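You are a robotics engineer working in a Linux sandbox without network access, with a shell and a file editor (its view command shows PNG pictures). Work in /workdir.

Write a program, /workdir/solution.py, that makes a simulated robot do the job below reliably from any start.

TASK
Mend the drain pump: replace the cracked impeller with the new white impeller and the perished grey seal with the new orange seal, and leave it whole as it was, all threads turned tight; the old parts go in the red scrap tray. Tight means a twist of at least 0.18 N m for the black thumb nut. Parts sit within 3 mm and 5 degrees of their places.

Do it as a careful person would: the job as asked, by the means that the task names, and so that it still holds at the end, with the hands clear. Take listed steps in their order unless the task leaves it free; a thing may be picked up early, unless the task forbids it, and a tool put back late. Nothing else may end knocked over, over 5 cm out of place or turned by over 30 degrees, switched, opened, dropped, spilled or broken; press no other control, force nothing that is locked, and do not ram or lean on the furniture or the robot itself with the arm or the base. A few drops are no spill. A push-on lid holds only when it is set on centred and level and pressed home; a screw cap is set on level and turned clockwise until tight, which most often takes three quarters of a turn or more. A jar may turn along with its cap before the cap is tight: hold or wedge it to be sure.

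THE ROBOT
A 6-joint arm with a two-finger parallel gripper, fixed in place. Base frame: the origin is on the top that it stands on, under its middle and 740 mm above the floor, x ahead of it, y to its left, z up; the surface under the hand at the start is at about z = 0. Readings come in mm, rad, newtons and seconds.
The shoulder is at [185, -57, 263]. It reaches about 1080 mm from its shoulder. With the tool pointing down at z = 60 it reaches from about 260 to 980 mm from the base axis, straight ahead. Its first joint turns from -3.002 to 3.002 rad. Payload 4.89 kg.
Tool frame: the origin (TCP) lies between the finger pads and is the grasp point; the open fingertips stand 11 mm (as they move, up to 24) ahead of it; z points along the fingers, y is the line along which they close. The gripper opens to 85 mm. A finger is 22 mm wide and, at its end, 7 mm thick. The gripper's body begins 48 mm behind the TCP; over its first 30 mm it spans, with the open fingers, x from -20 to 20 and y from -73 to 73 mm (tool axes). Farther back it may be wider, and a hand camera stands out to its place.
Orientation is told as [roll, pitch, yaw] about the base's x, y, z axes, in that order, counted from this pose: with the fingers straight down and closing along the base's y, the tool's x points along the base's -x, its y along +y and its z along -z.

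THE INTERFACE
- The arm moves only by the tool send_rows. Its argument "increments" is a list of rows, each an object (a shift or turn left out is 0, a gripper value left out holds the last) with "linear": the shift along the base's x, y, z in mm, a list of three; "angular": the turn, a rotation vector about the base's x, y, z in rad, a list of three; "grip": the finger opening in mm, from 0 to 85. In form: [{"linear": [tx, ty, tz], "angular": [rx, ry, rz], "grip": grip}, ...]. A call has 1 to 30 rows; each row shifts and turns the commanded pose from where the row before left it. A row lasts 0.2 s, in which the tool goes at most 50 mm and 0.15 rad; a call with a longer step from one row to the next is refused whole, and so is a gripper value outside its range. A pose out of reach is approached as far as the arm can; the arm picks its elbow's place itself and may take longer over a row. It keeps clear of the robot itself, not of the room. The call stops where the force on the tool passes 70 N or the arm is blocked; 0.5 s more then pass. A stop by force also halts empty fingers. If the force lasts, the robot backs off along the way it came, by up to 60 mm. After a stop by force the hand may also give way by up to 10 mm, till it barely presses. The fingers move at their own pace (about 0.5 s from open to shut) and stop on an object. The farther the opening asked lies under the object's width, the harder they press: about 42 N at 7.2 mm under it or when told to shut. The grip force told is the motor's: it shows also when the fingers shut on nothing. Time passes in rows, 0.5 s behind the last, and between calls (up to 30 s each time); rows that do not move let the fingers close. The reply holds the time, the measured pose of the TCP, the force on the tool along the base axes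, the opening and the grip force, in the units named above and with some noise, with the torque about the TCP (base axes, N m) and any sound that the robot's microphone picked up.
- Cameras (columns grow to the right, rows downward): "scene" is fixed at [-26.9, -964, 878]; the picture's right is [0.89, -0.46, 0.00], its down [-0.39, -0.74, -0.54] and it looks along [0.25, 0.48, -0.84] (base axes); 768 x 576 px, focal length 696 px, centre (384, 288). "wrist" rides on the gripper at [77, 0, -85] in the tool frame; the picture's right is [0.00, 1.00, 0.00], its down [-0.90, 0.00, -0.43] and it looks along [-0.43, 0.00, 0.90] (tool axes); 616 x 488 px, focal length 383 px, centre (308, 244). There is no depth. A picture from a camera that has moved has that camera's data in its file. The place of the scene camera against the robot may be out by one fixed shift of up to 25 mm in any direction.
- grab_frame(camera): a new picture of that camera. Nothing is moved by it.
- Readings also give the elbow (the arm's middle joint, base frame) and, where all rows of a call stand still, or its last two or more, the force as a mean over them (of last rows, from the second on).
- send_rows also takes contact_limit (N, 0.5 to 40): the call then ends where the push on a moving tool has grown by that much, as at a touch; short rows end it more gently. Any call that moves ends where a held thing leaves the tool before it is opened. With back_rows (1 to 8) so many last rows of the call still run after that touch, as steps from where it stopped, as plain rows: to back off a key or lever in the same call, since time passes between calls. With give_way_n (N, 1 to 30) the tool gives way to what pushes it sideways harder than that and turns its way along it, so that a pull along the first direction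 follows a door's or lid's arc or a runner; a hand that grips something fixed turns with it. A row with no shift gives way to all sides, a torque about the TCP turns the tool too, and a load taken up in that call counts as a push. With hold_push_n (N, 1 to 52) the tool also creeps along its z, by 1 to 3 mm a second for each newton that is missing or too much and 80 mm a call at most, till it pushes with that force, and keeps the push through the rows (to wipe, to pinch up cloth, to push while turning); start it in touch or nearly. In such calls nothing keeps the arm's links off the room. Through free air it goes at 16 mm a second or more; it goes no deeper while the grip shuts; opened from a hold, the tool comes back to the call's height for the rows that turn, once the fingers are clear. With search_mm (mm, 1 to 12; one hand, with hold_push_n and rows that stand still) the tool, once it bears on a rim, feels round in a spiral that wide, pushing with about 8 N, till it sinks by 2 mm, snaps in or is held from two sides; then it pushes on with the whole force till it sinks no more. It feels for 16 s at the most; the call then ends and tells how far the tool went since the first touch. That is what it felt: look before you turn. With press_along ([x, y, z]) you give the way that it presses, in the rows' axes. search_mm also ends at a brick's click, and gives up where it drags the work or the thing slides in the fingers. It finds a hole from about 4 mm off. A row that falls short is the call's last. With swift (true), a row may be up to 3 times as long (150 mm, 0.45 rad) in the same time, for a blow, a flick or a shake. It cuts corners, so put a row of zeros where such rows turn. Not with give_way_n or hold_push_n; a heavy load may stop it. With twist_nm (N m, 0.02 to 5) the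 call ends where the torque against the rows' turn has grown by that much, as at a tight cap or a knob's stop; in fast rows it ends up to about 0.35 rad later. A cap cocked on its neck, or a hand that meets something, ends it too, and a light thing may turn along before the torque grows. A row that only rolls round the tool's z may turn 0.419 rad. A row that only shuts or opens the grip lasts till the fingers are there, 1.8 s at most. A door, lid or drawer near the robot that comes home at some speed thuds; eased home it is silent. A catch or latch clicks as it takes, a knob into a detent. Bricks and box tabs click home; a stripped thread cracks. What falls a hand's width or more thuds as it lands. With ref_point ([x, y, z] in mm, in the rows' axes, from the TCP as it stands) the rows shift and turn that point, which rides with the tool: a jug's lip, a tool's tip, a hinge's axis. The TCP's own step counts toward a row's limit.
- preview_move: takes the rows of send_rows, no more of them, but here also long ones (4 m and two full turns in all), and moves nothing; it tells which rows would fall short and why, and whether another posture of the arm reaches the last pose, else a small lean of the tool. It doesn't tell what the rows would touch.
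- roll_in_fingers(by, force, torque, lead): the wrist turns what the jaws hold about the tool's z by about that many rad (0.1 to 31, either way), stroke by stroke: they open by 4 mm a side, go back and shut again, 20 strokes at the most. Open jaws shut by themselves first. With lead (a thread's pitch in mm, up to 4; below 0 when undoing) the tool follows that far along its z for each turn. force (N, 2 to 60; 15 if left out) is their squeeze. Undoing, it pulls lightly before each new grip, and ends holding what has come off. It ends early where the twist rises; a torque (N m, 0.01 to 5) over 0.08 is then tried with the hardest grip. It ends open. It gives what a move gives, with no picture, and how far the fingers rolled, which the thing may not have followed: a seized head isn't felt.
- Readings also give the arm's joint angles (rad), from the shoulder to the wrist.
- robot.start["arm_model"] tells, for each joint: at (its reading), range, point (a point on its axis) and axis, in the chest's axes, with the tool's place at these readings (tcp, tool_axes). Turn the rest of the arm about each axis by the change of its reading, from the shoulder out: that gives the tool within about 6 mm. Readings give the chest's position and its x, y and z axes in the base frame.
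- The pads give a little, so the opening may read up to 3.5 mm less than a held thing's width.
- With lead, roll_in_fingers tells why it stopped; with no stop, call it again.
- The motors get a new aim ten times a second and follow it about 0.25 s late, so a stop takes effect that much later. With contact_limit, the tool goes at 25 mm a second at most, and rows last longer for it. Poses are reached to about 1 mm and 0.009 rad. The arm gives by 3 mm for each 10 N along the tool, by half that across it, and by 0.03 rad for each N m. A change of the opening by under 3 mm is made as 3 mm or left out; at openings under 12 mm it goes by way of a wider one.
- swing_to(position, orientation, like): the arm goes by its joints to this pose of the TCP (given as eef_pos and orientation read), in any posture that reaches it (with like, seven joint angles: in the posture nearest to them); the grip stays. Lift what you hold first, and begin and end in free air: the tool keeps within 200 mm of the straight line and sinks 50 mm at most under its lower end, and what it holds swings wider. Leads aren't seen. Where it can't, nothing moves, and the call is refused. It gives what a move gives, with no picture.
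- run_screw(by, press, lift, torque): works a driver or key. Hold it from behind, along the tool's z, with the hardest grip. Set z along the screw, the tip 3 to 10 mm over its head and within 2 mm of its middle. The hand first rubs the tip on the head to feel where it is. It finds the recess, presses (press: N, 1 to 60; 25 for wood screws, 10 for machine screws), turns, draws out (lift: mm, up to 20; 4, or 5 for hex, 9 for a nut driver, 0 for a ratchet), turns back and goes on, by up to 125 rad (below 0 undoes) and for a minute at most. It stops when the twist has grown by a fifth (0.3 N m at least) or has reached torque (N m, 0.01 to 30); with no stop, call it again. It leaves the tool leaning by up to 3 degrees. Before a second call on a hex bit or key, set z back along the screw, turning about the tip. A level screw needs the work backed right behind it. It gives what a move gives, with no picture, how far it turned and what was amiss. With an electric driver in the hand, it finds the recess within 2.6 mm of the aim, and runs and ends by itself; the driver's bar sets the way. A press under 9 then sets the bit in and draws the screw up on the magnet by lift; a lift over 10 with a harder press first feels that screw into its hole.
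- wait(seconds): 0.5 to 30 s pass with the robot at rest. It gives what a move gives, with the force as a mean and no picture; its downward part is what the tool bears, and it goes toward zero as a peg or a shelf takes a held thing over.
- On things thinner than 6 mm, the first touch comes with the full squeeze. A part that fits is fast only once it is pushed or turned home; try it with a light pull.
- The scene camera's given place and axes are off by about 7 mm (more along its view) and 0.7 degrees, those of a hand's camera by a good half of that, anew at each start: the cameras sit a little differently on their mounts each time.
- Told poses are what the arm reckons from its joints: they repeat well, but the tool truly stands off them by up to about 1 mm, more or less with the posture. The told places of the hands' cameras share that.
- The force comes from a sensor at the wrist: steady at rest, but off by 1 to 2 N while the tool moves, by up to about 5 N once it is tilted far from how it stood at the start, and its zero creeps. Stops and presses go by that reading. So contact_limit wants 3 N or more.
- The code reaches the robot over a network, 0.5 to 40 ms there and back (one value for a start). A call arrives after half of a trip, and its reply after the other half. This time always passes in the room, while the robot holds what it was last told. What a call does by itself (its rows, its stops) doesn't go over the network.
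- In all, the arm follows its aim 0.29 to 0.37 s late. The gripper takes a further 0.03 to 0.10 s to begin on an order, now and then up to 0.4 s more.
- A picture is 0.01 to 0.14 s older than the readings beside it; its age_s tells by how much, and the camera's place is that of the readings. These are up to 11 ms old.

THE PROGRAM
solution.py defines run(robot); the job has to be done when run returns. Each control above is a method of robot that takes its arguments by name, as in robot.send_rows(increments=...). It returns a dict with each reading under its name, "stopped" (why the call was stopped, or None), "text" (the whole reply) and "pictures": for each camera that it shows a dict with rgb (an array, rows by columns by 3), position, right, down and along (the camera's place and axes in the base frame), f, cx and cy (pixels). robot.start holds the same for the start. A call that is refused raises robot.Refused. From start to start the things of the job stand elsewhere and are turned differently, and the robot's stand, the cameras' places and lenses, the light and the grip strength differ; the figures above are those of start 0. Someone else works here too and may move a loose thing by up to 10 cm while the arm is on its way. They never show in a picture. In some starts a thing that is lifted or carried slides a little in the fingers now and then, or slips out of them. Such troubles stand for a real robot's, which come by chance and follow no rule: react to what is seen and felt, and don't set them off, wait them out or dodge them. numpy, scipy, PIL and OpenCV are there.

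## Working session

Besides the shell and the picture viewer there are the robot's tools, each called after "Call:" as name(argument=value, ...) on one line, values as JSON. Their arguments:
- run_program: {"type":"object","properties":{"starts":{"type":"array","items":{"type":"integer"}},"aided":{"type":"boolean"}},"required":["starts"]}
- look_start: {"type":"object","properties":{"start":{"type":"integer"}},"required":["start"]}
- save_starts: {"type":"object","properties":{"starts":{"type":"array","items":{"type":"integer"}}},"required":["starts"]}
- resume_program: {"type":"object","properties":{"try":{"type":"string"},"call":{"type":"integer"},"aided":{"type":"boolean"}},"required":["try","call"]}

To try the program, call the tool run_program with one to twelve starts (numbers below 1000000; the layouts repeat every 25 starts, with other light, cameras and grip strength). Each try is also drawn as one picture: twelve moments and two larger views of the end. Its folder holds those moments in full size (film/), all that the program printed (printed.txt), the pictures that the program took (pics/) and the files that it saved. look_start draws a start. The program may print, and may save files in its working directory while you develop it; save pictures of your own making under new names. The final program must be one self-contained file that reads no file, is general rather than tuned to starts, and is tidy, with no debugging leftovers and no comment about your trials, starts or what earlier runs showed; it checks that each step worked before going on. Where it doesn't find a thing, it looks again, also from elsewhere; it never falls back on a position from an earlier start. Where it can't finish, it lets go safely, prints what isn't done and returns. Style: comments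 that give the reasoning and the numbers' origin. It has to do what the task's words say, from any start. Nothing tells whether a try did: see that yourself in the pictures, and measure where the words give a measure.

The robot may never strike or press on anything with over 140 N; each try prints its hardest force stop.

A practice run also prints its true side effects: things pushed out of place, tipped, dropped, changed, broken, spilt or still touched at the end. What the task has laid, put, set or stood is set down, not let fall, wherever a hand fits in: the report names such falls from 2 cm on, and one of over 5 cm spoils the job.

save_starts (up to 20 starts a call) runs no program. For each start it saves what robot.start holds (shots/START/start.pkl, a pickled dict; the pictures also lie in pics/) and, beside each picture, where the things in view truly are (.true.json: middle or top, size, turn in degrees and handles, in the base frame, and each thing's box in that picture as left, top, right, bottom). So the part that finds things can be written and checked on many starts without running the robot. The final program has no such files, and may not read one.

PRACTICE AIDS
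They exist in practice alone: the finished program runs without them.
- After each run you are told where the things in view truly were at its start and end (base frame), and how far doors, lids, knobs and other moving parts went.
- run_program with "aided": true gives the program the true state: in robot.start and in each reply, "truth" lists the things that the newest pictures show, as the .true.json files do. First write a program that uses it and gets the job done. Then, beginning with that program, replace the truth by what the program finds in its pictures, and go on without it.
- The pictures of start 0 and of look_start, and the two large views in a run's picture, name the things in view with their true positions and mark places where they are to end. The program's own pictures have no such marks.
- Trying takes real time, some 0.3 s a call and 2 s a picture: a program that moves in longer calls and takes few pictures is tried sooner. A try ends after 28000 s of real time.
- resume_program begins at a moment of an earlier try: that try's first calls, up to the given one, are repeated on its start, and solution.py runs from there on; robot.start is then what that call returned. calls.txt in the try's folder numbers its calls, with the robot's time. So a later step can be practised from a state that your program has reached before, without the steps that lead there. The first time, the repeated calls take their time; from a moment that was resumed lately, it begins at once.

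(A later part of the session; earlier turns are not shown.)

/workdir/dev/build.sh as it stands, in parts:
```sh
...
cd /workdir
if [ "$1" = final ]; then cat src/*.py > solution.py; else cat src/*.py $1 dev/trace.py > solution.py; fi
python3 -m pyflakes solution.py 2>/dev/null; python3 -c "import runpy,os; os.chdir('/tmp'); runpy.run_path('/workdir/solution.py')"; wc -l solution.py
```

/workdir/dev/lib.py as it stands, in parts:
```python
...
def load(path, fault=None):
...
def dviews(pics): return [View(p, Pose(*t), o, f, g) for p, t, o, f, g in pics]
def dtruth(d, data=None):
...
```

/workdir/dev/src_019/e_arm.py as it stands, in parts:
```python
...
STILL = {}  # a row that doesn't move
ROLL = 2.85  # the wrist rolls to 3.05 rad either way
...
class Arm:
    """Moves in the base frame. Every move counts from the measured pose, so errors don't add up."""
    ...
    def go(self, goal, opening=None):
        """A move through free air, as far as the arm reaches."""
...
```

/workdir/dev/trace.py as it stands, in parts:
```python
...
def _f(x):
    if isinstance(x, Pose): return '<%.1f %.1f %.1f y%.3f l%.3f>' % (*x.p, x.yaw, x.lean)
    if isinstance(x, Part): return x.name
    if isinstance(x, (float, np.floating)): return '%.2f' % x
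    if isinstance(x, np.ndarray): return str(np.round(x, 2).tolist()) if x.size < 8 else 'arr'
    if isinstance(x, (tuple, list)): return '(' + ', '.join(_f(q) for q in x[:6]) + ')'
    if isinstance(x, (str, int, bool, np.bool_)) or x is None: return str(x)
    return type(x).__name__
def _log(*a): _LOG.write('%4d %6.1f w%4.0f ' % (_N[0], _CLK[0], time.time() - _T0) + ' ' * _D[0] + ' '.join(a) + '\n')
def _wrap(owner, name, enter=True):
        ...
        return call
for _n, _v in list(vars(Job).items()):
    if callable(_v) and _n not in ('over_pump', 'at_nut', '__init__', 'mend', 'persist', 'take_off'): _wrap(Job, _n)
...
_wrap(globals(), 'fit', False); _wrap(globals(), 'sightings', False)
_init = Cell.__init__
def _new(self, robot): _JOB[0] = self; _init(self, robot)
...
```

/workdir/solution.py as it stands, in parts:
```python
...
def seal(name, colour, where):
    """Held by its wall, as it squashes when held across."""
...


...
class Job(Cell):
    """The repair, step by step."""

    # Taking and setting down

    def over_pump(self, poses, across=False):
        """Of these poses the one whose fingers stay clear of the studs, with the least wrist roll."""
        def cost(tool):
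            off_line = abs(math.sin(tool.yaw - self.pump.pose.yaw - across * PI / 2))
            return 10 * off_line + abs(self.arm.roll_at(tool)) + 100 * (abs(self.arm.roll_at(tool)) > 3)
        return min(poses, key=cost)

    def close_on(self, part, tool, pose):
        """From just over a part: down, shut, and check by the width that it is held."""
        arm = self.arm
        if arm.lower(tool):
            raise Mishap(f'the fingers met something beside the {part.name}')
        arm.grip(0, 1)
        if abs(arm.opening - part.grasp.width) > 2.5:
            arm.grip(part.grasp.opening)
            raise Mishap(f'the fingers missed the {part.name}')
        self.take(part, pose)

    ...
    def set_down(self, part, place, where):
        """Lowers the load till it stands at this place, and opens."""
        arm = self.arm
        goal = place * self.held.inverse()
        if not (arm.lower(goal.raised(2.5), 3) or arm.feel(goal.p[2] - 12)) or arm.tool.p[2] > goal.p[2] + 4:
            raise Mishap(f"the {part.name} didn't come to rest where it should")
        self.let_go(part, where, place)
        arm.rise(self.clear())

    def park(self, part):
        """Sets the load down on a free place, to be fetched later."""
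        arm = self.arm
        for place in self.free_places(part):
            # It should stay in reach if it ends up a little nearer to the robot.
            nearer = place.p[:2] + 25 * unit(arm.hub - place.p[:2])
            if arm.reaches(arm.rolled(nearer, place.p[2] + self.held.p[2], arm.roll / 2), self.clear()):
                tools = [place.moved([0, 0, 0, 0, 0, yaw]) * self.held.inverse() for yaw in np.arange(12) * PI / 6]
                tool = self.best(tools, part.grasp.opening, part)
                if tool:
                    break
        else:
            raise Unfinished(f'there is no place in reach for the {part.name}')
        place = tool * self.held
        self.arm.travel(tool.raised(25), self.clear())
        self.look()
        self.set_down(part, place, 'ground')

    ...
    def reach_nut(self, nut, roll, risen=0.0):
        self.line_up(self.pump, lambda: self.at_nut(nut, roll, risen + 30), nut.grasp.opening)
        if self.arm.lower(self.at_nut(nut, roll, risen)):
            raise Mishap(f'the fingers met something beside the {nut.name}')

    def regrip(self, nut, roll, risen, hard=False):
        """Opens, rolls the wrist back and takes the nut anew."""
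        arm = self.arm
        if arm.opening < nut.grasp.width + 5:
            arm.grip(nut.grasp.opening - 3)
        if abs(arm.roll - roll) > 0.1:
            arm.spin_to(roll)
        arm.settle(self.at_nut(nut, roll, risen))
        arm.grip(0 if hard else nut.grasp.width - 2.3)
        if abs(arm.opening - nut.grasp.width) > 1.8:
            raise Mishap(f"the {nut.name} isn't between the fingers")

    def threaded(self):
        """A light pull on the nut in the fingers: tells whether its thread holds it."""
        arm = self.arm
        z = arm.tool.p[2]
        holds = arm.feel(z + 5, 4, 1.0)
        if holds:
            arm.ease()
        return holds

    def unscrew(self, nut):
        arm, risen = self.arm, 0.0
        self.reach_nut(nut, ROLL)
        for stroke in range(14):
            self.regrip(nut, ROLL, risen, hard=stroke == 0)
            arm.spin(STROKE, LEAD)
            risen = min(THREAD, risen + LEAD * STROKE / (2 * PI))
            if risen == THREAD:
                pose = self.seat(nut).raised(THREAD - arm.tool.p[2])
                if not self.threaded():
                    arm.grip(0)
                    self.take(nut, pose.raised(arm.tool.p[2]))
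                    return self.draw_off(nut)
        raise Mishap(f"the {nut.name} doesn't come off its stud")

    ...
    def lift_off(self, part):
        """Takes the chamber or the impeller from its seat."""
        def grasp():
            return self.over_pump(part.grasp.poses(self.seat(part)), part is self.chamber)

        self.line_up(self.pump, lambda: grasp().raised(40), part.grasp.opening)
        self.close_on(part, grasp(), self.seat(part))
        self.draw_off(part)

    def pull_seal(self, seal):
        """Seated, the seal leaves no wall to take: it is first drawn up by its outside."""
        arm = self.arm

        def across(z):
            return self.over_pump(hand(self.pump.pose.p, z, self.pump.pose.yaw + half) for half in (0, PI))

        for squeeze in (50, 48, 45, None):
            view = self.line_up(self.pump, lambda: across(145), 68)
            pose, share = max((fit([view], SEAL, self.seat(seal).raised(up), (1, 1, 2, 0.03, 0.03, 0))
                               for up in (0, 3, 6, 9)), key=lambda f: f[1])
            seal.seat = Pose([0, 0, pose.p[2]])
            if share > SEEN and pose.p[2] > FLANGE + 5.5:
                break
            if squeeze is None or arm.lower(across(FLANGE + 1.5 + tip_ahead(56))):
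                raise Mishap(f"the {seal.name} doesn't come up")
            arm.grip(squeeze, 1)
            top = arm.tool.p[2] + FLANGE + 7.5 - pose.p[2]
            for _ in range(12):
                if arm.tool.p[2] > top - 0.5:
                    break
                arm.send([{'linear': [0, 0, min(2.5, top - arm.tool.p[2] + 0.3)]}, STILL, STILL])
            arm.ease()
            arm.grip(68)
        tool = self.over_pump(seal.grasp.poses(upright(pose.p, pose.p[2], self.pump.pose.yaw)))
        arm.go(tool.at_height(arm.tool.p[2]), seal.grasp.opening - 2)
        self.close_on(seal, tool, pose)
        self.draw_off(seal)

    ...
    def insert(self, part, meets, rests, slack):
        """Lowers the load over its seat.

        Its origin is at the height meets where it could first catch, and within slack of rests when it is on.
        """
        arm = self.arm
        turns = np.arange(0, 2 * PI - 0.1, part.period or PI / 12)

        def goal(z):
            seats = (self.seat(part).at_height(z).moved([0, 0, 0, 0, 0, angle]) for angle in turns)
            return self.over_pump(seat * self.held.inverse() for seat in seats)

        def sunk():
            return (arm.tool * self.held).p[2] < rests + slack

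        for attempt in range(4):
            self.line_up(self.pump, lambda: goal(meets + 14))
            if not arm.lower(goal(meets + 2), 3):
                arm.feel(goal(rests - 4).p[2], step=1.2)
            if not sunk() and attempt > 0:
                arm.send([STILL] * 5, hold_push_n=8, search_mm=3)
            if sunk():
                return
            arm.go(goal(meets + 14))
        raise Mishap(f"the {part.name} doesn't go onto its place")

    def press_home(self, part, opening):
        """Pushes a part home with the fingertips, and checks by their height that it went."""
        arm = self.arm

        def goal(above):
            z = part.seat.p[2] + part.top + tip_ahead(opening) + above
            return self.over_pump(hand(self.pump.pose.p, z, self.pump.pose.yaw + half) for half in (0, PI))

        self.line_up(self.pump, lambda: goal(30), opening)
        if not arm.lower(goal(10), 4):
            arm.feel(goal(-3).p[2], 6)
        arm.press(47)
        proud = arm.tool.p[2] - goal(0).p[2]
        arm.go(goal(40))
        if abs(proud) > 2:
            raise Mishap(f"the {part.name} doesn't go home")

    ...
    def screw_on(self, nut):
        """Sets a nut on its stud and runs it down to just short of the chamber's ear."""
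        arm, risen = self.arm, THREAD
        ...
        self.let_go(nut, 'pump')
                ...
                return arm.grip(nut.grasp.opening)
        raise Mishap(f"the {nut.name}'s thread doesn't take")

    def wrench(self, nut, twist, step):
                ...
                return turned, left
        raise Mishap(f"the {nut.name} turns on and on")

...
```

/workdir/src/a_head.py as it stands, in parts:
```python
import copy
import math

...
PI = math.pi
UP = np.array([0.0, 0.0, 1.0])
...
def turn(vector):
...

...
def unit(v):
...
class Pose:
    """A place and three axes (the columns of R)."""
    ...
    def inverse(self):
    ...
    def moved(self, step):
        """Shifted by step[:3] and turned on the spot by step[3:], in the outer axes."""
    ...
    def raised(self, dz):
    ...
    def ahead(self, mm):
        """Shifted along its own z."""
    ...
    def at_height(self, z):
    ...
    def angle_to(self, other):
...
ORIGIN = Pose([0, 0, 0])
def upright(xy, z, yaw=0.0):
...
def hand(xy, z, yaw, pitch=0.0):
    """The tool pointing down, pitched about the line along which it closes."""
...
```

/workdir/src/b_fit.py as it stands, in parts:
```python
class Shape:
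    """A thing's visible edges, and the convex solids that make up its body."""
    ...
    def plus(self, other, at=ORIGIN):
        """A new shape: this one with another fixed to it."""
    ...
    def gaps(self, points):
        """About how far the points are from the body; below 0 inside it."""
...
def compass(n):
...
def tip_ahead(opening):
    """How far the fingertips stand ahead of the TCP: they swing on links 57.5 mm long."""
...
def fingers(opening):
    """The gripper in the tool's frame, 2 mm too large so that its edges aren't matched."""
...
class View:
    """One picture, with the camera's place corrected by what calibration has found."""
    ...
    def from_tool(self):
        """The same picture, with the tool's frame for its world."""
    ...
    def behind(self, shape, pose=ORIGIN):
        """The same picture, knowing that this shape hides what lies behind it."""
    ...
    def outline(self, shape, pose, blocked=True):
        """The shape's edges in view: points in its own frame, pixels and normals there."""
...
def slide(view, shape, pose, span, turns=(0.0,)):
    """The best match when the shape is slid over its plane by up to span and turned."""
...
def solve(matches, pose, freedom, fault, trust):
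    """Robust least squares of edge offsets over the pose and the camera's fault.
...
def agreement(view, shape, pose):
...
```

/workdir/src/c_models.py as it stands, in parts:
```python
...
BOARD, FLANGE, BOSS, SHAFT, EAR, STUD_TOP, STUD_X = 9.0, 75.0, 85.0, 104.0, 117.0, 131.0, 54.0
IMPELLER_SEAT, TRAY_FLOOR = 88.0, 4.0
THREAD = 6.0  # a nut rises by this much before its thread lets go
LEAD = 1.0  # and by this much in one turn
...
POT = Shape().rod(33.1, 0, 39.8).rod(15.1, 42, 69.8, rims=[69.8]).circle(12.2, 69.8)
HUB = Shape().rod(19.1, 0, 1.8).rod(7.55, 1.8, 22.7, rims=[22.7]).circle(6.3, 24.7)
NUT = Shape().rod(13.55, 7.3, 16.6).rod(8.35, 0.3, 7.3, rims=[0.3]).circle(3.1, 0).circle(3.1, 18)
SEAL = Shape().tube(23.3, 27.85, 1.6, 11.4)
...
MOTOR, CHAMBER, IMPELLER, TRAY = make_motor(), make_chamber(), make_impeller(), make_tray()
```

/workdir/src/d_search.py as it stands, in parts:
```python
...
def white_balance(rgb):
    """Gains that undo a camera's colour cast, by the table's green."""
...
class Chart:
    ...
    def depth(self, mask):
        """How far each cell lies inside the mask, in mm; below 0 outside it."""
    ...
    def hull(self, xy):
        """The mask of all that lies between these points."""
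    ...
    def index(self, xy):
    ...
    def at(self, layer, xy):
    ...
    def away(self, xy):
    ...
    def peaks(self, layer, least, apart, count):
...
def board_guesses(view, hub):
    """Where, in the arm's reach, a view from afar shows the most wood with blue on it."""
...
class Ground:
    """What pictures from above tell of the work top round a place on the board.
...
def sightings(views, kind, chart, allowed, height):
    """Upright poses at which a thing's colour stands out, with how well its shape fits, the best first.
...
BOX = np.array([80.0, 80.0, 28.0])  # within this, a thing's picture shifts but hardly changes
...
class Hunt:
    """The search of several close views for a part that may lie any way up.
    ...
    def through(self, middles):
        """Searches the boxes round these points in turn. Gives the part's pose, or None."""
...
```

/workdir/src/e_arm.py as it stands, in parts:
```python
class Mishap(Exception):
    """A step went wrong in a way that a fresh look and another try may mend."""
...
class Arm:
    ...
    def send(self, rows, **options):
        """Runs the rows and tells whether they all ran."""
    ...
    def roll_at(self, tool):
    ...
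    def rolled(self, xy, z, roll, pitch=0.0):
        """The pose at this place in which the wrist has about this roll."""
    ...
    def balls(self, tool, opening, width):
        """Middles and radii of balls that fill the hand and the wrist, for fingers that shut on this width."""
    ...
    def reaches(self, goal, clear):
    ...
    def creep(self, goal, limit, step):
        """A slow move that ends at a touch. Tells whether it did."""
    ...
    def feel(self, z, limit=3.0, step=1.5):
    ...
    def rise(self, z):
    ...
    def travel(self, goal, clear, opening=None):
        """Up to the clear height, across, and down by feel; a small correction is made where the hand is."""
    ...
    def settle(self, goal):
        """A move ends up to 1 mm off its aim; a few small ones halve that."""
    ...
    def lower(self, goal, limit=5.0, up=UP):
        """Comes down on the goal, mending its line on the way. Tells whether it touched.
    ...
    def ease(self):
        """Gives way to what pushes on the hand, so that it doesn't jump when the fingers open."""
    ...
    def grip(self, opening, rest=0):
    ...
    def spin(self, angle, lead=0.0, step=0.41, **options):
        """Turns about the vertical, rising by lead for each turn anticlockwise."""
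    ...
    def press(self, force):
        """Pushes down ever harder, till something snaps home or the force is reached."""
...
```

```bash
cd /workdir; cat > src/f_cell.py <<'EOF'


class Lost(Mishap):
    """A thing isn't where it was thought to be."""

    def __init__(self, thing):
        super().__init__(f"the {thing.name} isn't where it was")
        self.thing = thing


class Unfinished(Exception):
    """The job can't go on."""


AROUND = np.arange(12) * PI / 6


class Grasp:
    """A way to hold a part, which is this wide there.

    The pads pinch it within span of this level over its origin, so far aside from its axis, and
    their tips reach this deep past the pinch.
    """

    def __init__(self, width, opening, level, span, depth, aside=0.0, yaws=AROUND):
        self.width, self.opening, self.level, self.span = width, opening, level, span
        self.depth, self.aside, self.yaws = depth, aside, yaws

    def tool(self, yaw, pitch=0.0):
        """The tool's pose in the part's frame."""
        return hand((0, 0), self.level, yaw, pitch) * Pose([0, self.aside, self.depth - tip_ahead(self.width)])

    def bite(self, held):
        """How far the pinch lies inside the pads' edges, with the part at this pose in the tool's frame."""
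        x, _, z = held(np.outer(self.level + np.linspace(-1, 1, 5) * self.span, UP)).T
        return np.minimum(11 - np.abs(x), tip_ahead(self.width) - z).max()


class Thing(Kind):
    """One thing of the job. It is fitted with the first of its grasps; others serve when it has tipped.

    where is 'pump', 'hand', 'loose' or 'tray'. Before it is pressed or screwed home it stands proud of its seat.
    """

    def __init__(self, name, kind, grasps=(), seat=None, proud=0.0, where='loose'):
        super().__init__(*kind)
        self.name, self.grasps, self.seat, self.proud, self.where = name, grasps, seat, proud, where
        self.pose = None
        # The share of its edges that it must show; a large thing meets few by chance.
        self.enough = 0.45 if self.radius > 60 else 0.6


def make_nut(name, x):
    return Thing(name, (NUT, is_dark, (25, 25), 15, 18), [Grasp(26.3, 38, 12, 4, 6)], Pose([x, 0, EAR]), THREAD, 'pump')


def make_wheel(name, colour, where):
    """An impeller is held by its hub, the fingertips just over the vanes, or else across its disc."""
    grasps = [Grasp(14.8, 28, 19.5, 3, 5, yaws=np.arange(4) * PI / 2), Grasp(38.0, 50, 1, 0, 6, yaws=np.arange(8) * PI / 4)]
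    return Thing(name, (IMPELLER, colour, (34, 34), 6, 24.7, PI / 2, HUB), grasps, Pose([0, 0, IMPELLER_SEAT]), 1.5, where)


def make_ring(name, colour, where):
    """A seal is held by its wall, as it squashes when held across."""
    return Thing(name, (SEAL, colour, (54, 54), 10, 12), [Grasp(6.7, 16, 9, 2.5, 3.2, 24.3)], Pose([0, 0, FLANGE]), 8, where)


SEEN = 0.55  # share of its edges that the pump shows where it is; elsewhere it stays under 0.45
ROUND_THE_WRIST = (-2.35, -0.8, 0.8, 2.35)


class Cell:
    """Keeps track of where everything is, and finds what isn't where it was."""

    def __init__(self, robot):
        self.robot, self.arm = robot, Arm(robot)
        self.fault, self.gains, self.ground = np.zeros(6), None, None
        self.load = self.grasp = self.held = None  # what the hand carries, how, and its pose in the tool's frame
        self.pump = Thing('pump', (MOTOR, is_blue, (170, 120), 23, 145, 2 * PI))
        self.tray = Thing('scrap tray', (TRAY, is_red, (150, 120), 25, 28, PI))
        self.nuts = [make_nut('first thumb nut', STUD_X), make_nut('second thumb nut', -STUD_X)]
        # By its inlet, so that the camera sees both ears, or else by its skirt.
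        grasps = [Grasp(30.7, 45, 62, 6, 8, yaws=(PI / 2, -PI / 2)), Grasp(30.7, 45, 62, 6, 8), Grasp(66.2, 82, 20, 15, 8)]
        self.chamber = Thing('chamber', (CHAMBER, is_grey, (100, 60), 40, 70, 2 * PI, POT), grasps, Pose([0, 0, FLANGE]), 0, 'pump')
        self.old_impeller = make_wheel('cracked impeller', is_stained, 'pump')
        self.new_impeller = make_wheel('new impeller', is_pale, 'loose')
        self.old_seal = make_ring('perished seal', is_dull, 'pump')
        self.new_seal = make_ring('new seal', is_orange, 'loose')
        self.parts = self.nuts + [self.chamber, self.old_impeller, self.new_impeller, self.old_seal, self.new_seal]
        self.pump.shape = self.pump_with()

    # What is where

    def pump_with(self, but=None):
        shape = MOTOR
        for part in self.parts:
            covered = self.chamber.where == 'pump' and part not in self.nuts + [self.chamber]
            if part.where == 'pump' and part is not but and not covered:
                shape = shape.plus(part.shape, part.seat)
        return shape

    def record(self, part, where, pose=None):
        part.where, part.pose = where, pose
        self.load = part if where == 'hand' else None
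        self.arm.carrying = where == 'hand'
        self.pump.shape = self.pump_with()

    def seat(self, part):
        return self.pump.pose * part.seat

    def bodies(self, but):
        """The shapes and poses of all that stands about."""
        loose = [(t.shape, t.pose) for t in [self.tray] + self.parts if t is not but and t.pose]
        return [(self.pump_with(but), self.pump.pose)] + loose

    def scene(self, but):
        scene = Shape()
        for shape, pose in self.bodies(but):
            scene = scene.plus(shape, pose)
        return scene

    def clear(self):
        """The TCP's height at which the hand and its load pass over everything."""
        if not self.load:
            return 200.0
        swing = np.linalg.norm(self.held(self.load.shape.corners), axis=1).max()
        return max(200.0, self.scene(None).corners[:, 2].max() + swing + 14)

    # Pictures

    def look(self):
        picture = self.robot.grab_frame(camera='wrist')['pictures']['wrist']
        if self.gains is None:
            self.gains = white_balance(picture['rgb'])
        view = View(picture, self.arm.tool, self.arm.opening, self.fault, self.gains)
        if not self.load:
            return view
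        self.check_load(view)
        return view.behind(self.load.shape, view.tool * self.held)

    def check_load(self, view):
        """Finds how the load sits in the fingers now."""
        near, shape = view.from_tool(), self.load.shape
        twist = 0.02 if self.load.period else 0  # a round thing's turn can't be seen
        held, share = fit([near], shape, self.held, (1, 0.5, 0, 0, 0, twist), reaches=(3, 2, 2, 1.5))
        if share < 0.6 or np.linalg.norm(held.p - self.held.p) > 1.2:
            # Between two pads a thing can slide along them and swing about the line of closing.
            pivot = Pose([0, 0, tip_ahead(self.arm.opening) - 4])
            tries = [slide(near, shape, pivot.moved([0, 0, down, 0, swing, 0]) * pivot.inverse() * self.held, 7)
                     for down in (-3, 0, 3, 6, 9) for swing in np.arange(-4, 5) * 0.1]
            for _, guess in sorted(tries, key=lambda t: -t[0])[:4]:
                other, better = fit([near], shape, guess, (2, 1, 2, 0.02, 0.05, twist), reaches=(6, 4, 3, 2, 2, 1.5))
                if better > share + 0.03:
                    held, share = other, better
        if share > 0.4:
            self.held = held

    def from_above(self, xy, height):
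        """Pictures straight down on a place, with the hand on each side of the camera in turn."""
        out = np.asarray(xy)[:2] - self.arm.hub
        xy = self.arm.hub + unit(out) * np.clip(np.linalg.norm(out), 430, 720)
        for roll in sorted(ROUND_THE_WRIST, reverse=self.arm.roll > 0):
            eye = self.arm.rolled(xy, height, roll, self.arm.mount.tilt)
            self.arm.travel(eye * Pose(-self.arm.mount.p), LEAFLET, None if self.load else 85)
            yield self.look()

    def from_around(self, xy):
        """Close pictures of a place, from four sides and two heights."""
        for roll in sorted(ROUND_THE_WRIST, reverse=self.arm.roll > 0):
            self.arm.travel(self.arm.rolled(xy, 255 if abs(roll) > PI / 2 else 215, roll), self.clear(), 0)
            yield self.look()

    # Finding things

    def places(self):
        """Where the pump may stand: by the fixed camera, else anywhere in front of the robot."""
        picture = self.robot.grab_frame(camera='scene')['pictures']['scene']
        yield from board_guesses(View(picture, gains=white_balance(picture['rgb'])), self.arm.hub)
        for bearing in (0, -0.7, -1.4, 0.7, 1.4):
            yield self.arm.hub + 560 * np.array([math.cos(bearing), math.sin(bearing)])

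    def find_pump(self):
        for place in self.places():
            for view in self.from_above(place, 580):
                ground = Ground([view], place, self.arm.hub)
                found = sightings([view], self.pump, ground.chart, ground.room > 0, lambda xy: 0.0)
                if found and found[0][0] > SEEN:
                    return found[0][1]
        raise Unfinished('the pump is nowhere to be seen')

    def calibrate(self):
        """Finds how the wrist camera truly sits, from views of the pump from all sides and two heights."""
        pose, shape = self.find_pump(), self.pump.shape
        high = list(self.from_above(pose.p, 580))
        views = high + list(self.from_around(pose.p))
        # The camera's place is told to about 4 mm and 0.4 degrees.
        trust, matches = np.array([6, 6, 6, 0.015, 0.015, 0.015]), []
        for view in views:
            points, pixels, normals = view.outline(shape, slide(view, shape, pose, 20, (-0.03, 0, 0.03))[1])
            matches.append((view, points, pixels, normals, np.ones(len(points))))
        pose, fault = solve(matches, pose, (20, 20, 0, 0, 0, 0.1), self.fault, trust)
        for view in views:
            view.fault = fault
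        pose, _ = fit(views, shape, pose, trust=trust, reaches=(6, 5, 4, 3, 3, 2, 2, 1.5))
        # The pump may have been moved between two of the pictures.
        if min(agreement(view, shape, pose) for view in views) < SEEN:
            raise Mishap("the pictures of the pump don't agree")
        self.pump.pose, self.fault = pose, views[0].fault
        self.ground = Ground(high, pose.p, self.arm.hub)
        for thing in (self.tray, self.new_seal, self.new_impeller):
            if not self.spot(thing, high):
                self.search(thing)

    def spot(self, thing, views):
        """Looks for an upright thing all over these views, save where others are known to be."""
        chart = self.ground.chart
        allowed = self.ground.room > 0
        for other in [self.pump, self.tray] + self.parts:
            if other is not thing and other.pose:
                allowed = allowed & (chart.away(other.pose.p) > 0.5 * other.size[1])
        height = (lambda xy: 0.0) if thing is self.pump else self.ground.height
        found = sightings(views, thing, chart, allowed, height)
        if found and found[0][0] > thing.enough:
            thing.pose = found[0][1]
            return True
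        return False

    def search(self, thing):
        """Looks from above: round the pump, then on all sides of it."""
        middle = self.pump.pose.p
        for place, height in [(middle, 580)] + [(middle + 200 * out, 460) for out in compass(4)]:
            for view in self.from_above(place, height):
                if self.spot(thing, [view]):
                    return
        raise Unfinished(f'the {thing.name} is nowhere to be seen')

    def survey(self):
        """Checks from above whether anything has been moved."""
        views = list(self.from_above(self.pump.pose.p, 520))
        for thing in [self.pump, self.tray] + self.parts:
            if thing.where == 'loose' and thing.pose and thing.pose.tilt < 0.05:
                if not any(self.follow(thing, view) for view in views):
                    self.spot(thing, views)

    def boxes(self, part, xy, scene):
        """Where round a place a part may lie, the nearest first: on the ground, and on what stands there."""
        steps = [np.array([x, y]) for x in range(-2, 3) for y in range(-2, 3) if abs(x * y) < 4]
        for step in sorted(steps, key=np.linalg.norm):
            middle = xy + step * BOX[:2]
            if self.ground.chart.at(self.ground.room, middle) > -BOX[0] / 2:
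                near = np.linalg.norm(scene.corners[:, :2] - middle, axis=1) < BOX[0]
                for z in np.arange(BOARD, scene.corners[near, 2].max(initial=BOARD) + 1, BOX[2]):
                    yield np.r_[middle, z + part.top / 2 + 4]

    def can_lie(self, part, pose, scene):
        """A part can't be sunk into the ground or into other things, nor be where its twin is."""
        corners = pose(part.shape.corners)
        twins = [other.middle(other.pose or self.seat(other)) for other in self.parts
                 if other.shape is part.shape and other is not part]
        return (np.all(corners[:, 2] > self.ground.height(corners, -8) - 3) and scene.gaps(corners).min() > -4
                and all(np.linalg.norm(twin - part.middle(pose)) > 10 for twin in twins))

    def locate(self, part):
        """Finds a part that has fallen or been moved, however it lies: near where it was, then farther off."""
        chart, scene, was = self.ground.chart, self.scene(part), part.pose or self.seat(part)
        reach = chart.away(self.arm.hub)
        barred = (self.ground.room < 0) | (self.ground.free < 20) | (reach < 380) | (reach > 820)
        for station in chart.peaks(-chart.away(was.p) - 1e4 * barred, -700, 240, 9):
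            views = [view.behind(scene) for view in self.from_around(station)]
            hunt = Hunt(views, part, lambda pose: self.can_lie(part, pose, scene))
            pose = hunt.through(self.boxes(part, station, scene))
            if pose:
                return self.found(part, pose, was)
        raise Unfinished(f'the {part.name} is nowhere to be seen')

    def found(self, part, pose, was):
        """Records where a part turned up."""
        middle, axis = part.middle(pose), pose.R[:, 2]
        if not part.period:
            # A seal is the same either way up. A round part is best gripped along its level diameter.
            axis = -axis if part.shape is SEAL and axis[2] < 0 else axis
            axes = turn(math.atan2(axis[1], axis[0]) * UP) @ turn([0, math.acos(np.clip(axis[2], -1, 1)), 0])
            pose = Pose(middle, axes).ahead(-part.top / 2)
        if np.linalg.norm(middle - part.middle(was)) < 3 and axis @ was.R[:, 2] > 0.99:
            part.enough -= 0.1  # it was there after all, and shows few of its edges in this place
        if pose.tilt < 0.1:
            z, floor = middle[2] - part.top / 2, self.ground.height(middle)
            pose = upright(middle, floor if abs(z - floor) < 2.5 else z, pose.yaw)
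        off_seat = pose.p - self.seat(part).p
        in_tray = np.all(np.abs(self.tray.pose.inverse()(middle)) < (70, 55, 22))
        if pose.tilt < 0.1 and math.hypot(*off_seat[:2]) < 3 and -4 < off_seat[2] < part.proud + 3:
            self.record(part, 'pump')
        else:
            self.record(part, 'tray' if in_tray and part.where == 'tray' else 'loose', pose)

    def follow(self, thing, view):
        """Corrects a thing's pose by a view. Tells whether it is still near where it was."""
        if thing is not self.pump:
            view = view.behind(self.scene(thing))
        pose, share = fit([view], thing.shape, thing.pose)
        if share < 0.7:
            turns = np.array([0, -4, 4]) / thing.radius if thing.period else (0.0,)
            other, better = fit([view], thing.shape, slide(view, thing.shape, thing.pose, 12, turns)[1])
            if better > share:
                pose, share = other, better
        if share > thing.enough:
            thing.pose = pose
        return share > thing.enough

    def on_seat(self, part, view):
        """A part's pose on or just over its seat, as a close view shows it."""
        view, seat = view.behind(self.pump_with(part), self.pump.pose), self.seat(part)
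        guesses = [seat.moved([0, 0, up, 0, 0, angle]) for up in np.arange(0, part.proud + 2, 3)
                   for angle in (part.turns() if part.period < PI else [0])]
        freedom = (1, 1, 2, 0.03, 0.03, 0) if part.shape is SEAL else (0, 0, 2, 0, 0, 0.1 * part.period)
        pose, share = max((fit([view], part.shape, guess, freedom) for guess in guesses), key=lambda f: f[1])
        if share < part.enough - 0.1:
            raise Lost(part)
        return pose

    def line_up(self, thing, goal, opening=None):
        """Brings the hand to goal(), which depends on where the thing is, till a picture confirms it."""
        for _ in range(5):
            self.arm.travel(goal(), self.clear(), opening)
            view = self.look()
            if not self.follow(thing, view):
                raise Lost(thing)
            if np.linalg.norm(goal().p - self.arm.tool.p) < 6 and self.arm.tool.angle_to(goal()) < 0.1:
                return view
        raise Mishap(f"the hand doesn't get to the {thing.name}")
EOF
cat > src/g_job.py <<'EOF'


PITCHES = (-0.62, 1.05)  # near the ground; beyond the first the camera is too low, beyond the second the wrist
STANDOFF = 35.0  # from here the camera sees a part whole, and the fingertips are clear of it


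class Handling(Cell):
    """Takes parts up and sets them down, wherever and however they lie."""

    def __init__(self, robot):
        super().__init__(robot)
        self.scrap = [self.old_impeller, self.old_seal]
        self.tried = []  # the poses chosen so far in this step

    def room_for(self, tools, grasp, scene, own=None):
        """The first of these poses at which the hand touches nothing, and the gap it leaves to other things."""
        for tool in tools:
            middles, radii = self.arm.balls(tool, grasp.opening, grasp.width)
            # A fingertip's corner stands 1.5 mm out of its ball.
            if np.min(middles[:, 2] - radii - self.ground.height(middles, radii + 2)) < 2.5:
                continue
            if own and np.min(own.gaps(middles) - radii) < 0.5:
                continue
            # The hand comes down from above, and then goes along its fingers.
            back = -STANDOFF * tool.R[:, 2]
            way = middles + np.array([0 * back, back / 4, back / 2, back, back + 30 * UP, back + 60 * UP])[:, None]
            gap = np.min(scene.gaps(way.reshape(-1, 3)).reshape(len(way), -1) - radii)
            # The leaflet leans back by half its height.
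            beside = 0.9 * (self.ground.chart.at(self.ground.free, middles) + 0.5 * middles[:, 2])
            gap = min(gap, np.min(np.maximum(beside, middles[:, 2] - LEAFLET) - radii))
            if gap > 1:
                return tool, min(gap, 15)
        return None, 0

    def best(self, options, margin=np.zeros(6)):
        """Of (cost, pose, ...) options, the cheapest that is in reach even when shifted by the margin."""
        def cost(option):
            own, tool = option[:2]
            again = sum(np.linalg.norm(tool.p - old.p) < 30 and tool.angle_to(old) < 0.4 for old in self.tried)
            return own + 0.5 * abs(self.arm.roll_at(tool) - self.arm.roll) + 15 * again

        for option in sorted(options, key=cost):
            tool = option[1]
            if abs(self.arm.roll_at(tool)) < ROLL - 0.3 * tool.lean and self.arm.reaches(tool.moved(margin), self.clear()):
                self.tried.append(tool)
                return option[1:]
        return None

    def grasp_options(self, part):
        """The ways to take a loose part. The hand should lean little, and be able to stand the part upright."""
        scene, own = self.scene(part), Shape().plus(part.shape, part.pose)
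        for rank, grasp in enumerate(part.grasps):
            for yaw, pitch in itertools.product(grasp.yaws, np.arange(-20, 22) * 0.15):
                aim = part.pose * grasp.tool(yaw, pitch)
                if aim.lean > PITCHES[1]:
                    continue
                # Where the fingers have no room, they may grip higher up or off their middle.
                tools = (aim.raised(up) * Pose([off, 0, 0]) for off in (0, -6, 6) for up in np.arange(0, 11, 2))
                tool, gap = self.room_for((t for t in tools if grasp.bite(t.inverse() * part.pose) > 2.5), grasp, scene, own)
                if tool:
                    cost = 40 * tool.lean + np.linalg.norm(tool.p - aim.p) + 10 * rank - gap
                    if part not in self.scrap:
                        cost += 80 * abs(pitch - np.clip(pitch, *PITCHES))
                        cost += 30 * (not self.fits_on(part, grasp, tool.inverse() * part.pose))
                    yield cost, tool, grasp

    def fits_on(self, part, grasp, held):
        """Whether a part held so can go on the pump. The chamber goes on one way round only."""
        tool = self.seat(part) * held.inverse()
        return grasp is part.grasps[0] and tool.lean < 0.25 and (part is not self.chamber or abs(self.arm.roll_at(tool)) < ROLL)

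    def pick_up(self, part):
        choice = self.best(self.grasp_options(part))
        if not choice:
            raise Lost(part, "the hand can't get at the")
        tool, grasp = choice
        on_part = part.pose.inverse() * tool
        self.line_up(part, lambda: (part.pose * on_part).ahead(-STANDOFF), grasp.opening)
        self.close_on(part, grasp, part.pose * on_part, part.pose)

    def close_on(self, part, grasp, tool, pose):
        """From just short of a part: in, shut, check by the width that it is held, and lift it."""
        arm = self.arm
        if arm.lower(tool, up=-tool.R[:, 2]):
            raise Mishap(f'the fingers met something beside the {part.name}')
        arm.grip(0, 1)
        if abs(arm.opening - grasp.width) > 2.5:
            arm.grip(grasp.opening)
            raise Lost(part, 'the fingers missed the')
        self.lift(part, grasp, pose)

    def lift(self, part, grasp, pose):
        """Draws the part in the fingers straight up, till it is clear of all that guided it."""
        arm, before = self.arm, (part.where, part.pose)
        self.grasp, self.held = grasp, arm.tool.inverse() * pose
        self.held.p[1] -= self.held(grasp.level * UP)[1] + grasp.aside  # the pads centre it
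        self.record(part, 'hand')
        self.look()
        if arm.feel(arm.tool.p[2] + 25, 40, 2.5):
            self.let_go(*before)
            raise Lost(part, 'something holds back the')

    def let_go(self, where, pose=None):
        arm = self.arm
        arm.ease()
        self.record(self.load, where, pose)
        arm.grip(self.grasp.opening - 2)
        arm.creep(arm.tool.ahead(-STANDOFF), 10, 10)

    def laying_options(self, place):
        """The ways to bring the load down on a place, as nearly upright as the hand can turn it."""
        part, scene, square = self.load, self.scene(None), self.held.inverse()
        corners = part.shape.corners
        pitch = math.atan2(self.held.R[0, 2], -self.held.R[2, 2])
        for yaw, share in itertools.product(AROUND, (1, 0.8, 0.5, 0)):
            tip = share * np.clip(pitch, *PITCHES) - pitch
            axes = turn(yaw * UP) @ turn(tip * square.R[:, 1])
            x, y, _ = place - axes @ (part.top / 2 * UP)
            aim = Pose([x, y, place[2] + corners[:, 2].min() - (corners @ axes[2]).min()], axes) * square
            tool, gap = self.room_for((aim.raised(up) for up in np.arange(0, 11, 2)), self.grasp, scene)
            if tool:
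                yield 40 * tool.lean + (45 if part in self.scrap else 80) * abs(tip) + tool.p[2] - aim.p[2] - gap, tool

    def set_down(self, pose, where):
        """Lowers the load till it rests, at about this pose; opens, and looks how it has come to lie."""
        arm, part, goal = self.arm, self.load, pose * self.held.inverse()
        if not (arm.lower(goal.raised(2.5), 3) or arm.feel(goal.p[2] - 12)) or arm.tool.p[2] > goal.p[2] + 10:
            raise Mishap(f"the {part.name} didn't come to rest where it should")
        self.let_go(where, pose)
        if pose.tilt > 0.05 or not self.follow(part, self.look()):
            self.locate(part)

    def free_places(self):
        """Places that are bare and level and leave room round the load, the nearest to the pump first."""
        chart, need = self.ground.chart, 75 if self.load is self.chamber else 30
        gap = np.minimum(self.ground.bare - need, self.ground.room - 90)
        for shape, pose in self.bodies(None):
            gap = np.minimum(gap, -chart.depth(chart.hull(pose(shape.corners))) - need - 40)
        reach = chart.away(self.arm.hub)
        cost = chart.away(self.pump.pose.p) + 10 * np.maximum(0, -gap) + 1e4 * ((reach < 340) | (reach > 800))
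        for tool in self.tried:
            cost += 300 * (chart.away(tool.p) < 50)
        return [np.r_[xy, self.ground.height(xy)] for xy in chart.peaks(-cost, -1e4, 40, 30)]

    def park(self):
        """Sets the load down on a free place, to be fetched later."""
        for place in self.free_places():
            # It should stay in reach if it ends up a little nearer to the robot.
            choice = self.best(sorted(self.laying_options(place), key=lambda o: o[0])[:8],
                               np.r_[25 * unit(self.arm.hub - place[:2]), -15, 0, 0, 0])
            if choice:
                pose = choice[0] * self.held
                self.arm.travel(choice[0].raised(25), self.clear())
                self.look()
                return self.set_down(pose, 'loose')
        raise Mishap(f'there is no place in reach for the {self.load.name}')

    def lay_in_tray(self, along):
        """Lays the load in the tray, this far along it."""
        choice = self.best(self.laying_options(self.tray.pose([along, 0, TRAY_FLOOR])))
        if not choice:
            raise Mishap('the scrap tray is out of reach')
        in_tray = self.tray.pose.inverse() * choice[0] * self.held
        self.line_up(self.tray, lambda: (self.tray.pose * in_tray * self.held.inverse()).ahead(-120))
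        self.arm.creep((self.tray.pose * in_tray * self.held.inverse()).ahead(-50), 5, 10)
        self.set_down(self.tray.pose * in_tray, 'tray')

    def fetch(self, part):
        """Gets a part into the hand so that it can go on. One that has tipped is stood up first, in stages."""
        for _ in range(6):
            if part.where == 'loose':
                self.pick_up(part)
            if self.fits_on(part, self.grasp, self.held):
                return
            self.park()
        raise Mishap(f"the {part.name} doesn't stay upright")


STROKE = 2 * ROLL  # what the wrist turns in one go


class Job(Handling):
    """The repair, step by step."""

    def over_pump(self, poses, across=False):
        """Of these poses the one whose fingers stay clear of the studs, with the least wrist roll."""
        def cost(tool):
            off_line = abs(math.sin(tool.yaw - self.pump.pose.yaw - across * PI / 2))
            return 10 * off_line + abs(self.arm.roll_at(tool)) + 100 * (abs(self.arm.roll_at(tool)) > 3)
        return min(poses, key=cost)

    def over_shaft(self, z):
        return self.over_pump(hand(self.pump.pose.p, z, self.pump.pose.yaw + half) for half in (0, PI))

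    def grasp_at(self, part, pose):
        grasp = part.grasps[0]
        return self.over_pump((pose * grasp.tool(yaw) for yaw in grasp.yaws), part is self.chamber)

    # The nuts

    def at_nut(self, nut, roll, risen):
        return self.arm.rolled(self.seat(nut).p, EAR + risen + nut.grasps[0].tool(0).p[2], roll)

    def reach_nut(self, nut, roll):
        """Brings the open fingers round a nut on its stud. Gives how high over the ear it stands."""
        view = self.line_up(self.pump, lambda: self.at_nut(nut, roll, STANDOFF), nut.grasps[0].opening)
        risen = np.clip(self.on_seat(nut, view).p[2] - EAR, 0, THREAD)
        if self.arm.lower(self.at_nut(nut, roll, risen)):
            raise Mishap(f'the fingers met something beside the {nut.name}')
        return risen

    def regrip(self, nut, roll, risen, hard=False):
        """Opens, rolls the wrist back and takes the nut anew."""
        arm, grasp = self.arm, nut.grasps[0]
        if arm.opening < grasp.width + 5:
            arm.grip(grasp.opening - 3)
        if abs(arm.roll - roll) > 0.1:
            arm.spin(arm.roll - roll)
        arm.settle(self.at_nut(nut, roll, risen))
        arm.grip(0 if hard else grasp.width - 2.3)
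        if abs(arm.opening - grasp.width) > 1.8:
            raise Lost(nut, 'the fingers missed the')

    def threaded(self):
        """A light pull on the nut in the fingers: tells whether its thread holds it."""
        holds = self.arm.feel(self.arm.tool.p[2] + 5, 4, 1.0)
        if holds:
            self.arm.ease()
        return holds

    def unscrew(self, nut):
        arm, risen = self.arm, self.reach_nut(nut, ROLL)
        for stroke in range(14):
            self.regrip(nut, ROLL, risen, hard=stroke == 0)
            arm.spin(STROKE, LEAD)
            risen = min(THREAD, risen + LEAD * STROKE / (2 * PI))
            held = arm.tool.inverse() * self.seat(nut).raised(risen)
            if risen == THREAD and not self.threaded():
                arm.grip(0)
                return self.lift(nut, nut.grasps[0], arm.tool * held)
        raise Mishap(f"the {nut.name} doesn't come off its stud")

    def run_down(self, nut):
        """Starts a nut on its thread and runs it down to just short of the chamber's ear."""
        arm, risen, caught = self.arm, self.reach_nut(nut, -ROLL), False
        for _ in range(12):
            self.regrip(nut, -ROLL, risen)
            if not caught:
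                arm.send([{'linear': [0, 0, -1]}])  # 3 N, for the thread to take
            free = arm.spin(-STROKE, LEAD, twist_nm=0.15)
            caught = caught or self.threaded()
            if not caught:
                arm.feel(arm.tool.p[2] - 8)
                continue
            risen -= LEAD * STROKE / (2 * PI)
            if risen < 1 or not free:
                return arm.grip(nut.grasps[0].opening)
        raise Mishap(f"the {nut.name}'s thread doesn't take")

    def wrench(self, nut, twist, step):
        """Turns a nut on, by so many rad in each row, till it resists with this twist."""
        arm = self.arm
        self.reach_nut(nut, -ROLL)
        for _ in range(8):
            zero = arm.twist
            self.regrip(nut, -ROLL, -1, hard=True)
            arm.send([STILL] * 10)  # most of the twist that comes with the grip dies away in 2 s
            arm.spin(-30 * step, LEAD, step, twist_nm=twist + max(0, arm.twist - zero))
            resists = 'torque' in arm.stopped
            arm.grip(nut.grasps[0].opening)
            if resists:
                return
        raise Mishap(f'the {nut.name} turns on and on')

    def tighten(self):
        """Turn about, as one nut alone would lever the chamber up.

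        0.3 N m is well over the 0.18 asked for, and well under the 0.55 at which the pads slip.
        """
        for twist, step in ((0.15, 0.15), (0.25, 0.04), (0.3, 0.04)):
            for nut in self.nuts:
                self.wrench(nut, twist, step)

    # Taking the pump apart

    def lift_off(self, part):
        """Takes the chamber or the impeller from its seat."""
        grasp = part.grasps[0]
        view = self.line_up(self.pump, lambda: self.grasp_at(part, self.seat(part)).raised(40), grasp.opening)
        pose = self.on_seat(part, view).at_height(part.seat.p[2])
        self.close_on(part, grasp, self.grasp_at(part, pose), pose)

    def pull_seal(self, seal):
        """Seated, the seal leaves no wall to take: it is first drawn up by its outside."""
        arm, grasp = self.arm, seal.grasps[0]
        for squeeze in (50, 48, 45, None):
            pose = self.on_seat(seal, self.line_up(self.pump, lambda: self.over_shaft(145), 68))
            if pose.p[2] > FLANGE + 5.5:
                break
            if squeeze is None or arm.lower(self.over_shaft(FLANGE + 1.5 + tip_ahead(56))):
                raise Mishap(f"the {seal.name} doesn't come up")
            arm.grip(squeeze, 1)
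            top = arm.tool.p[2] + FLANGE + seal.proud - 0.5 - pose.p[2]
            for _ in range(12):
                if arm.tool.p[2] > top - 0.5:
                    break
                arm.send([{'linear': [0, 0, min(2.5, top - arm.tool.p[2] + 0.3)]}, STILL, STILL])
            arm.ease()
            arm.grip(68)
        tool = self.grasp_at(seal, upright(pose.p, pose.p[2], self.pump.pose.yaw))
        arm.go(tool.at_height(arm.tool.p[2]), grasp.opening)
        self.close_on(seal, grasp, tool, pose)

    def take_off(self, part):
        if part in self.nuts:
            self.unscrew(part)
        elif part is self.old_seal:
            self.pull_seal(part)
        else:
            self.lift_off(part)

    # Putting it together

    def insert(self, part, meets):
        """Lowers the load onto its seat and lets go. It could first catch with its origin at this height."""
        arm, rests = self.arm, part.seat.p[2] + part.proud
        turns = np.arange(0, 2 * PI - 0.1, part.period or PI / 12)

        def goal(z):
            seats = (self.seat(part).at_height(z).moved([0, 0, 0, 0, 0, angle]) for angle in turns)
            return self.over_pump(seat * self.held.inverse() for seat in seats)

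        def sunk():
            return (arm.tool * self.held).p[2] < rests + 3

        for attempt in range(4):
            self.line_up(self.pump, lambda: goal(meets + 14))
            if not arm.lower(goal(meets + 2), 3):
                arm.feel(goal(rests - 4).p[2], step=1.2)
            if not sunk() and attempt > 0:
                arm.send([STILL] * 5, hold_push_n=8, search_mm=3)
            if sunk():
                if part is self.chamber:
                    arm.press(10)
                return self.let_go('pump')
            arm.go(goal(meets + 14))
        self.park()  # it may sit otherwise than it seems to, so it is taken anew
        raise Mishap(f"the {part.name} doesn't go onto its place")

    def press_home(self, part, opening):
        """Pushes a part home with the fingertips, and checks by their height that it went."""
        arm, home = self.arm, part.seat.p[2] + part.top + tip_ahead(opening)
        self.on_seat(part, self.line_up(self.pump, lambda: self.over_shaft(home + STANDOFF), opening))
        if not arm.lower(self.over_shaft(home + 10), 4):
            arm.feel(home - 3, 6)
        arm.press(47)  # push fits take 45 N at the most
        proud = arm.tool.p[2] - home
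        arm.go(self.over_shaft(home + 40))
        if abs(proud) > 2:
            raise Lost(part, "pressing doesn't seat the")

    # The plan

    def put_aside(self, part):
        if part.where == 'pump':
            self.take_off(part)
        elif part.where == 'loose':
            self.pick_up(part)  # it fell, and may lie in the way
        self.park()

    def discard(self, part):
        if part.where == 'pump':
            self.take_off(part)
        elif part.where == 'loose':
            self.pick_up(part)
        if part.where == 'hand':
            self.lay_in_tray(28 if part is self.old_seal else -38)
        if part.where != 'tray':
            raise Mishap(f"the {part.name} didn't stay in the tray")

    def put_on(self, part):
        if part.where != 'pump':
            self.fetch(part)
            self.insert(part, {self.new_seal: BOSS, self.new_impeller: SHAFT, self.chamber: 115}.get(part, STUD_TOP))
        if part in self.nuts:
            self.run_down(part)
        elif part is not self.chamber:
            self.press_home(part, 42 if part is self.new_seal else 0)

    def inspect(self):
        """A last close look: the chamber and both nuts must be down on their seats."""
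        view = self.line_up(self.pump, lambda: self.grasp_at(self.chamber, self.seat(self.chamber)).raised(50), 0)
        for part in [self.chamber] + self.nuts:
            if abs(self.on_seat(part, view).p[2] - part.seat.p[2]) > 3:
                raise Unfinished(f'the {part.name} stands proud of its seat')

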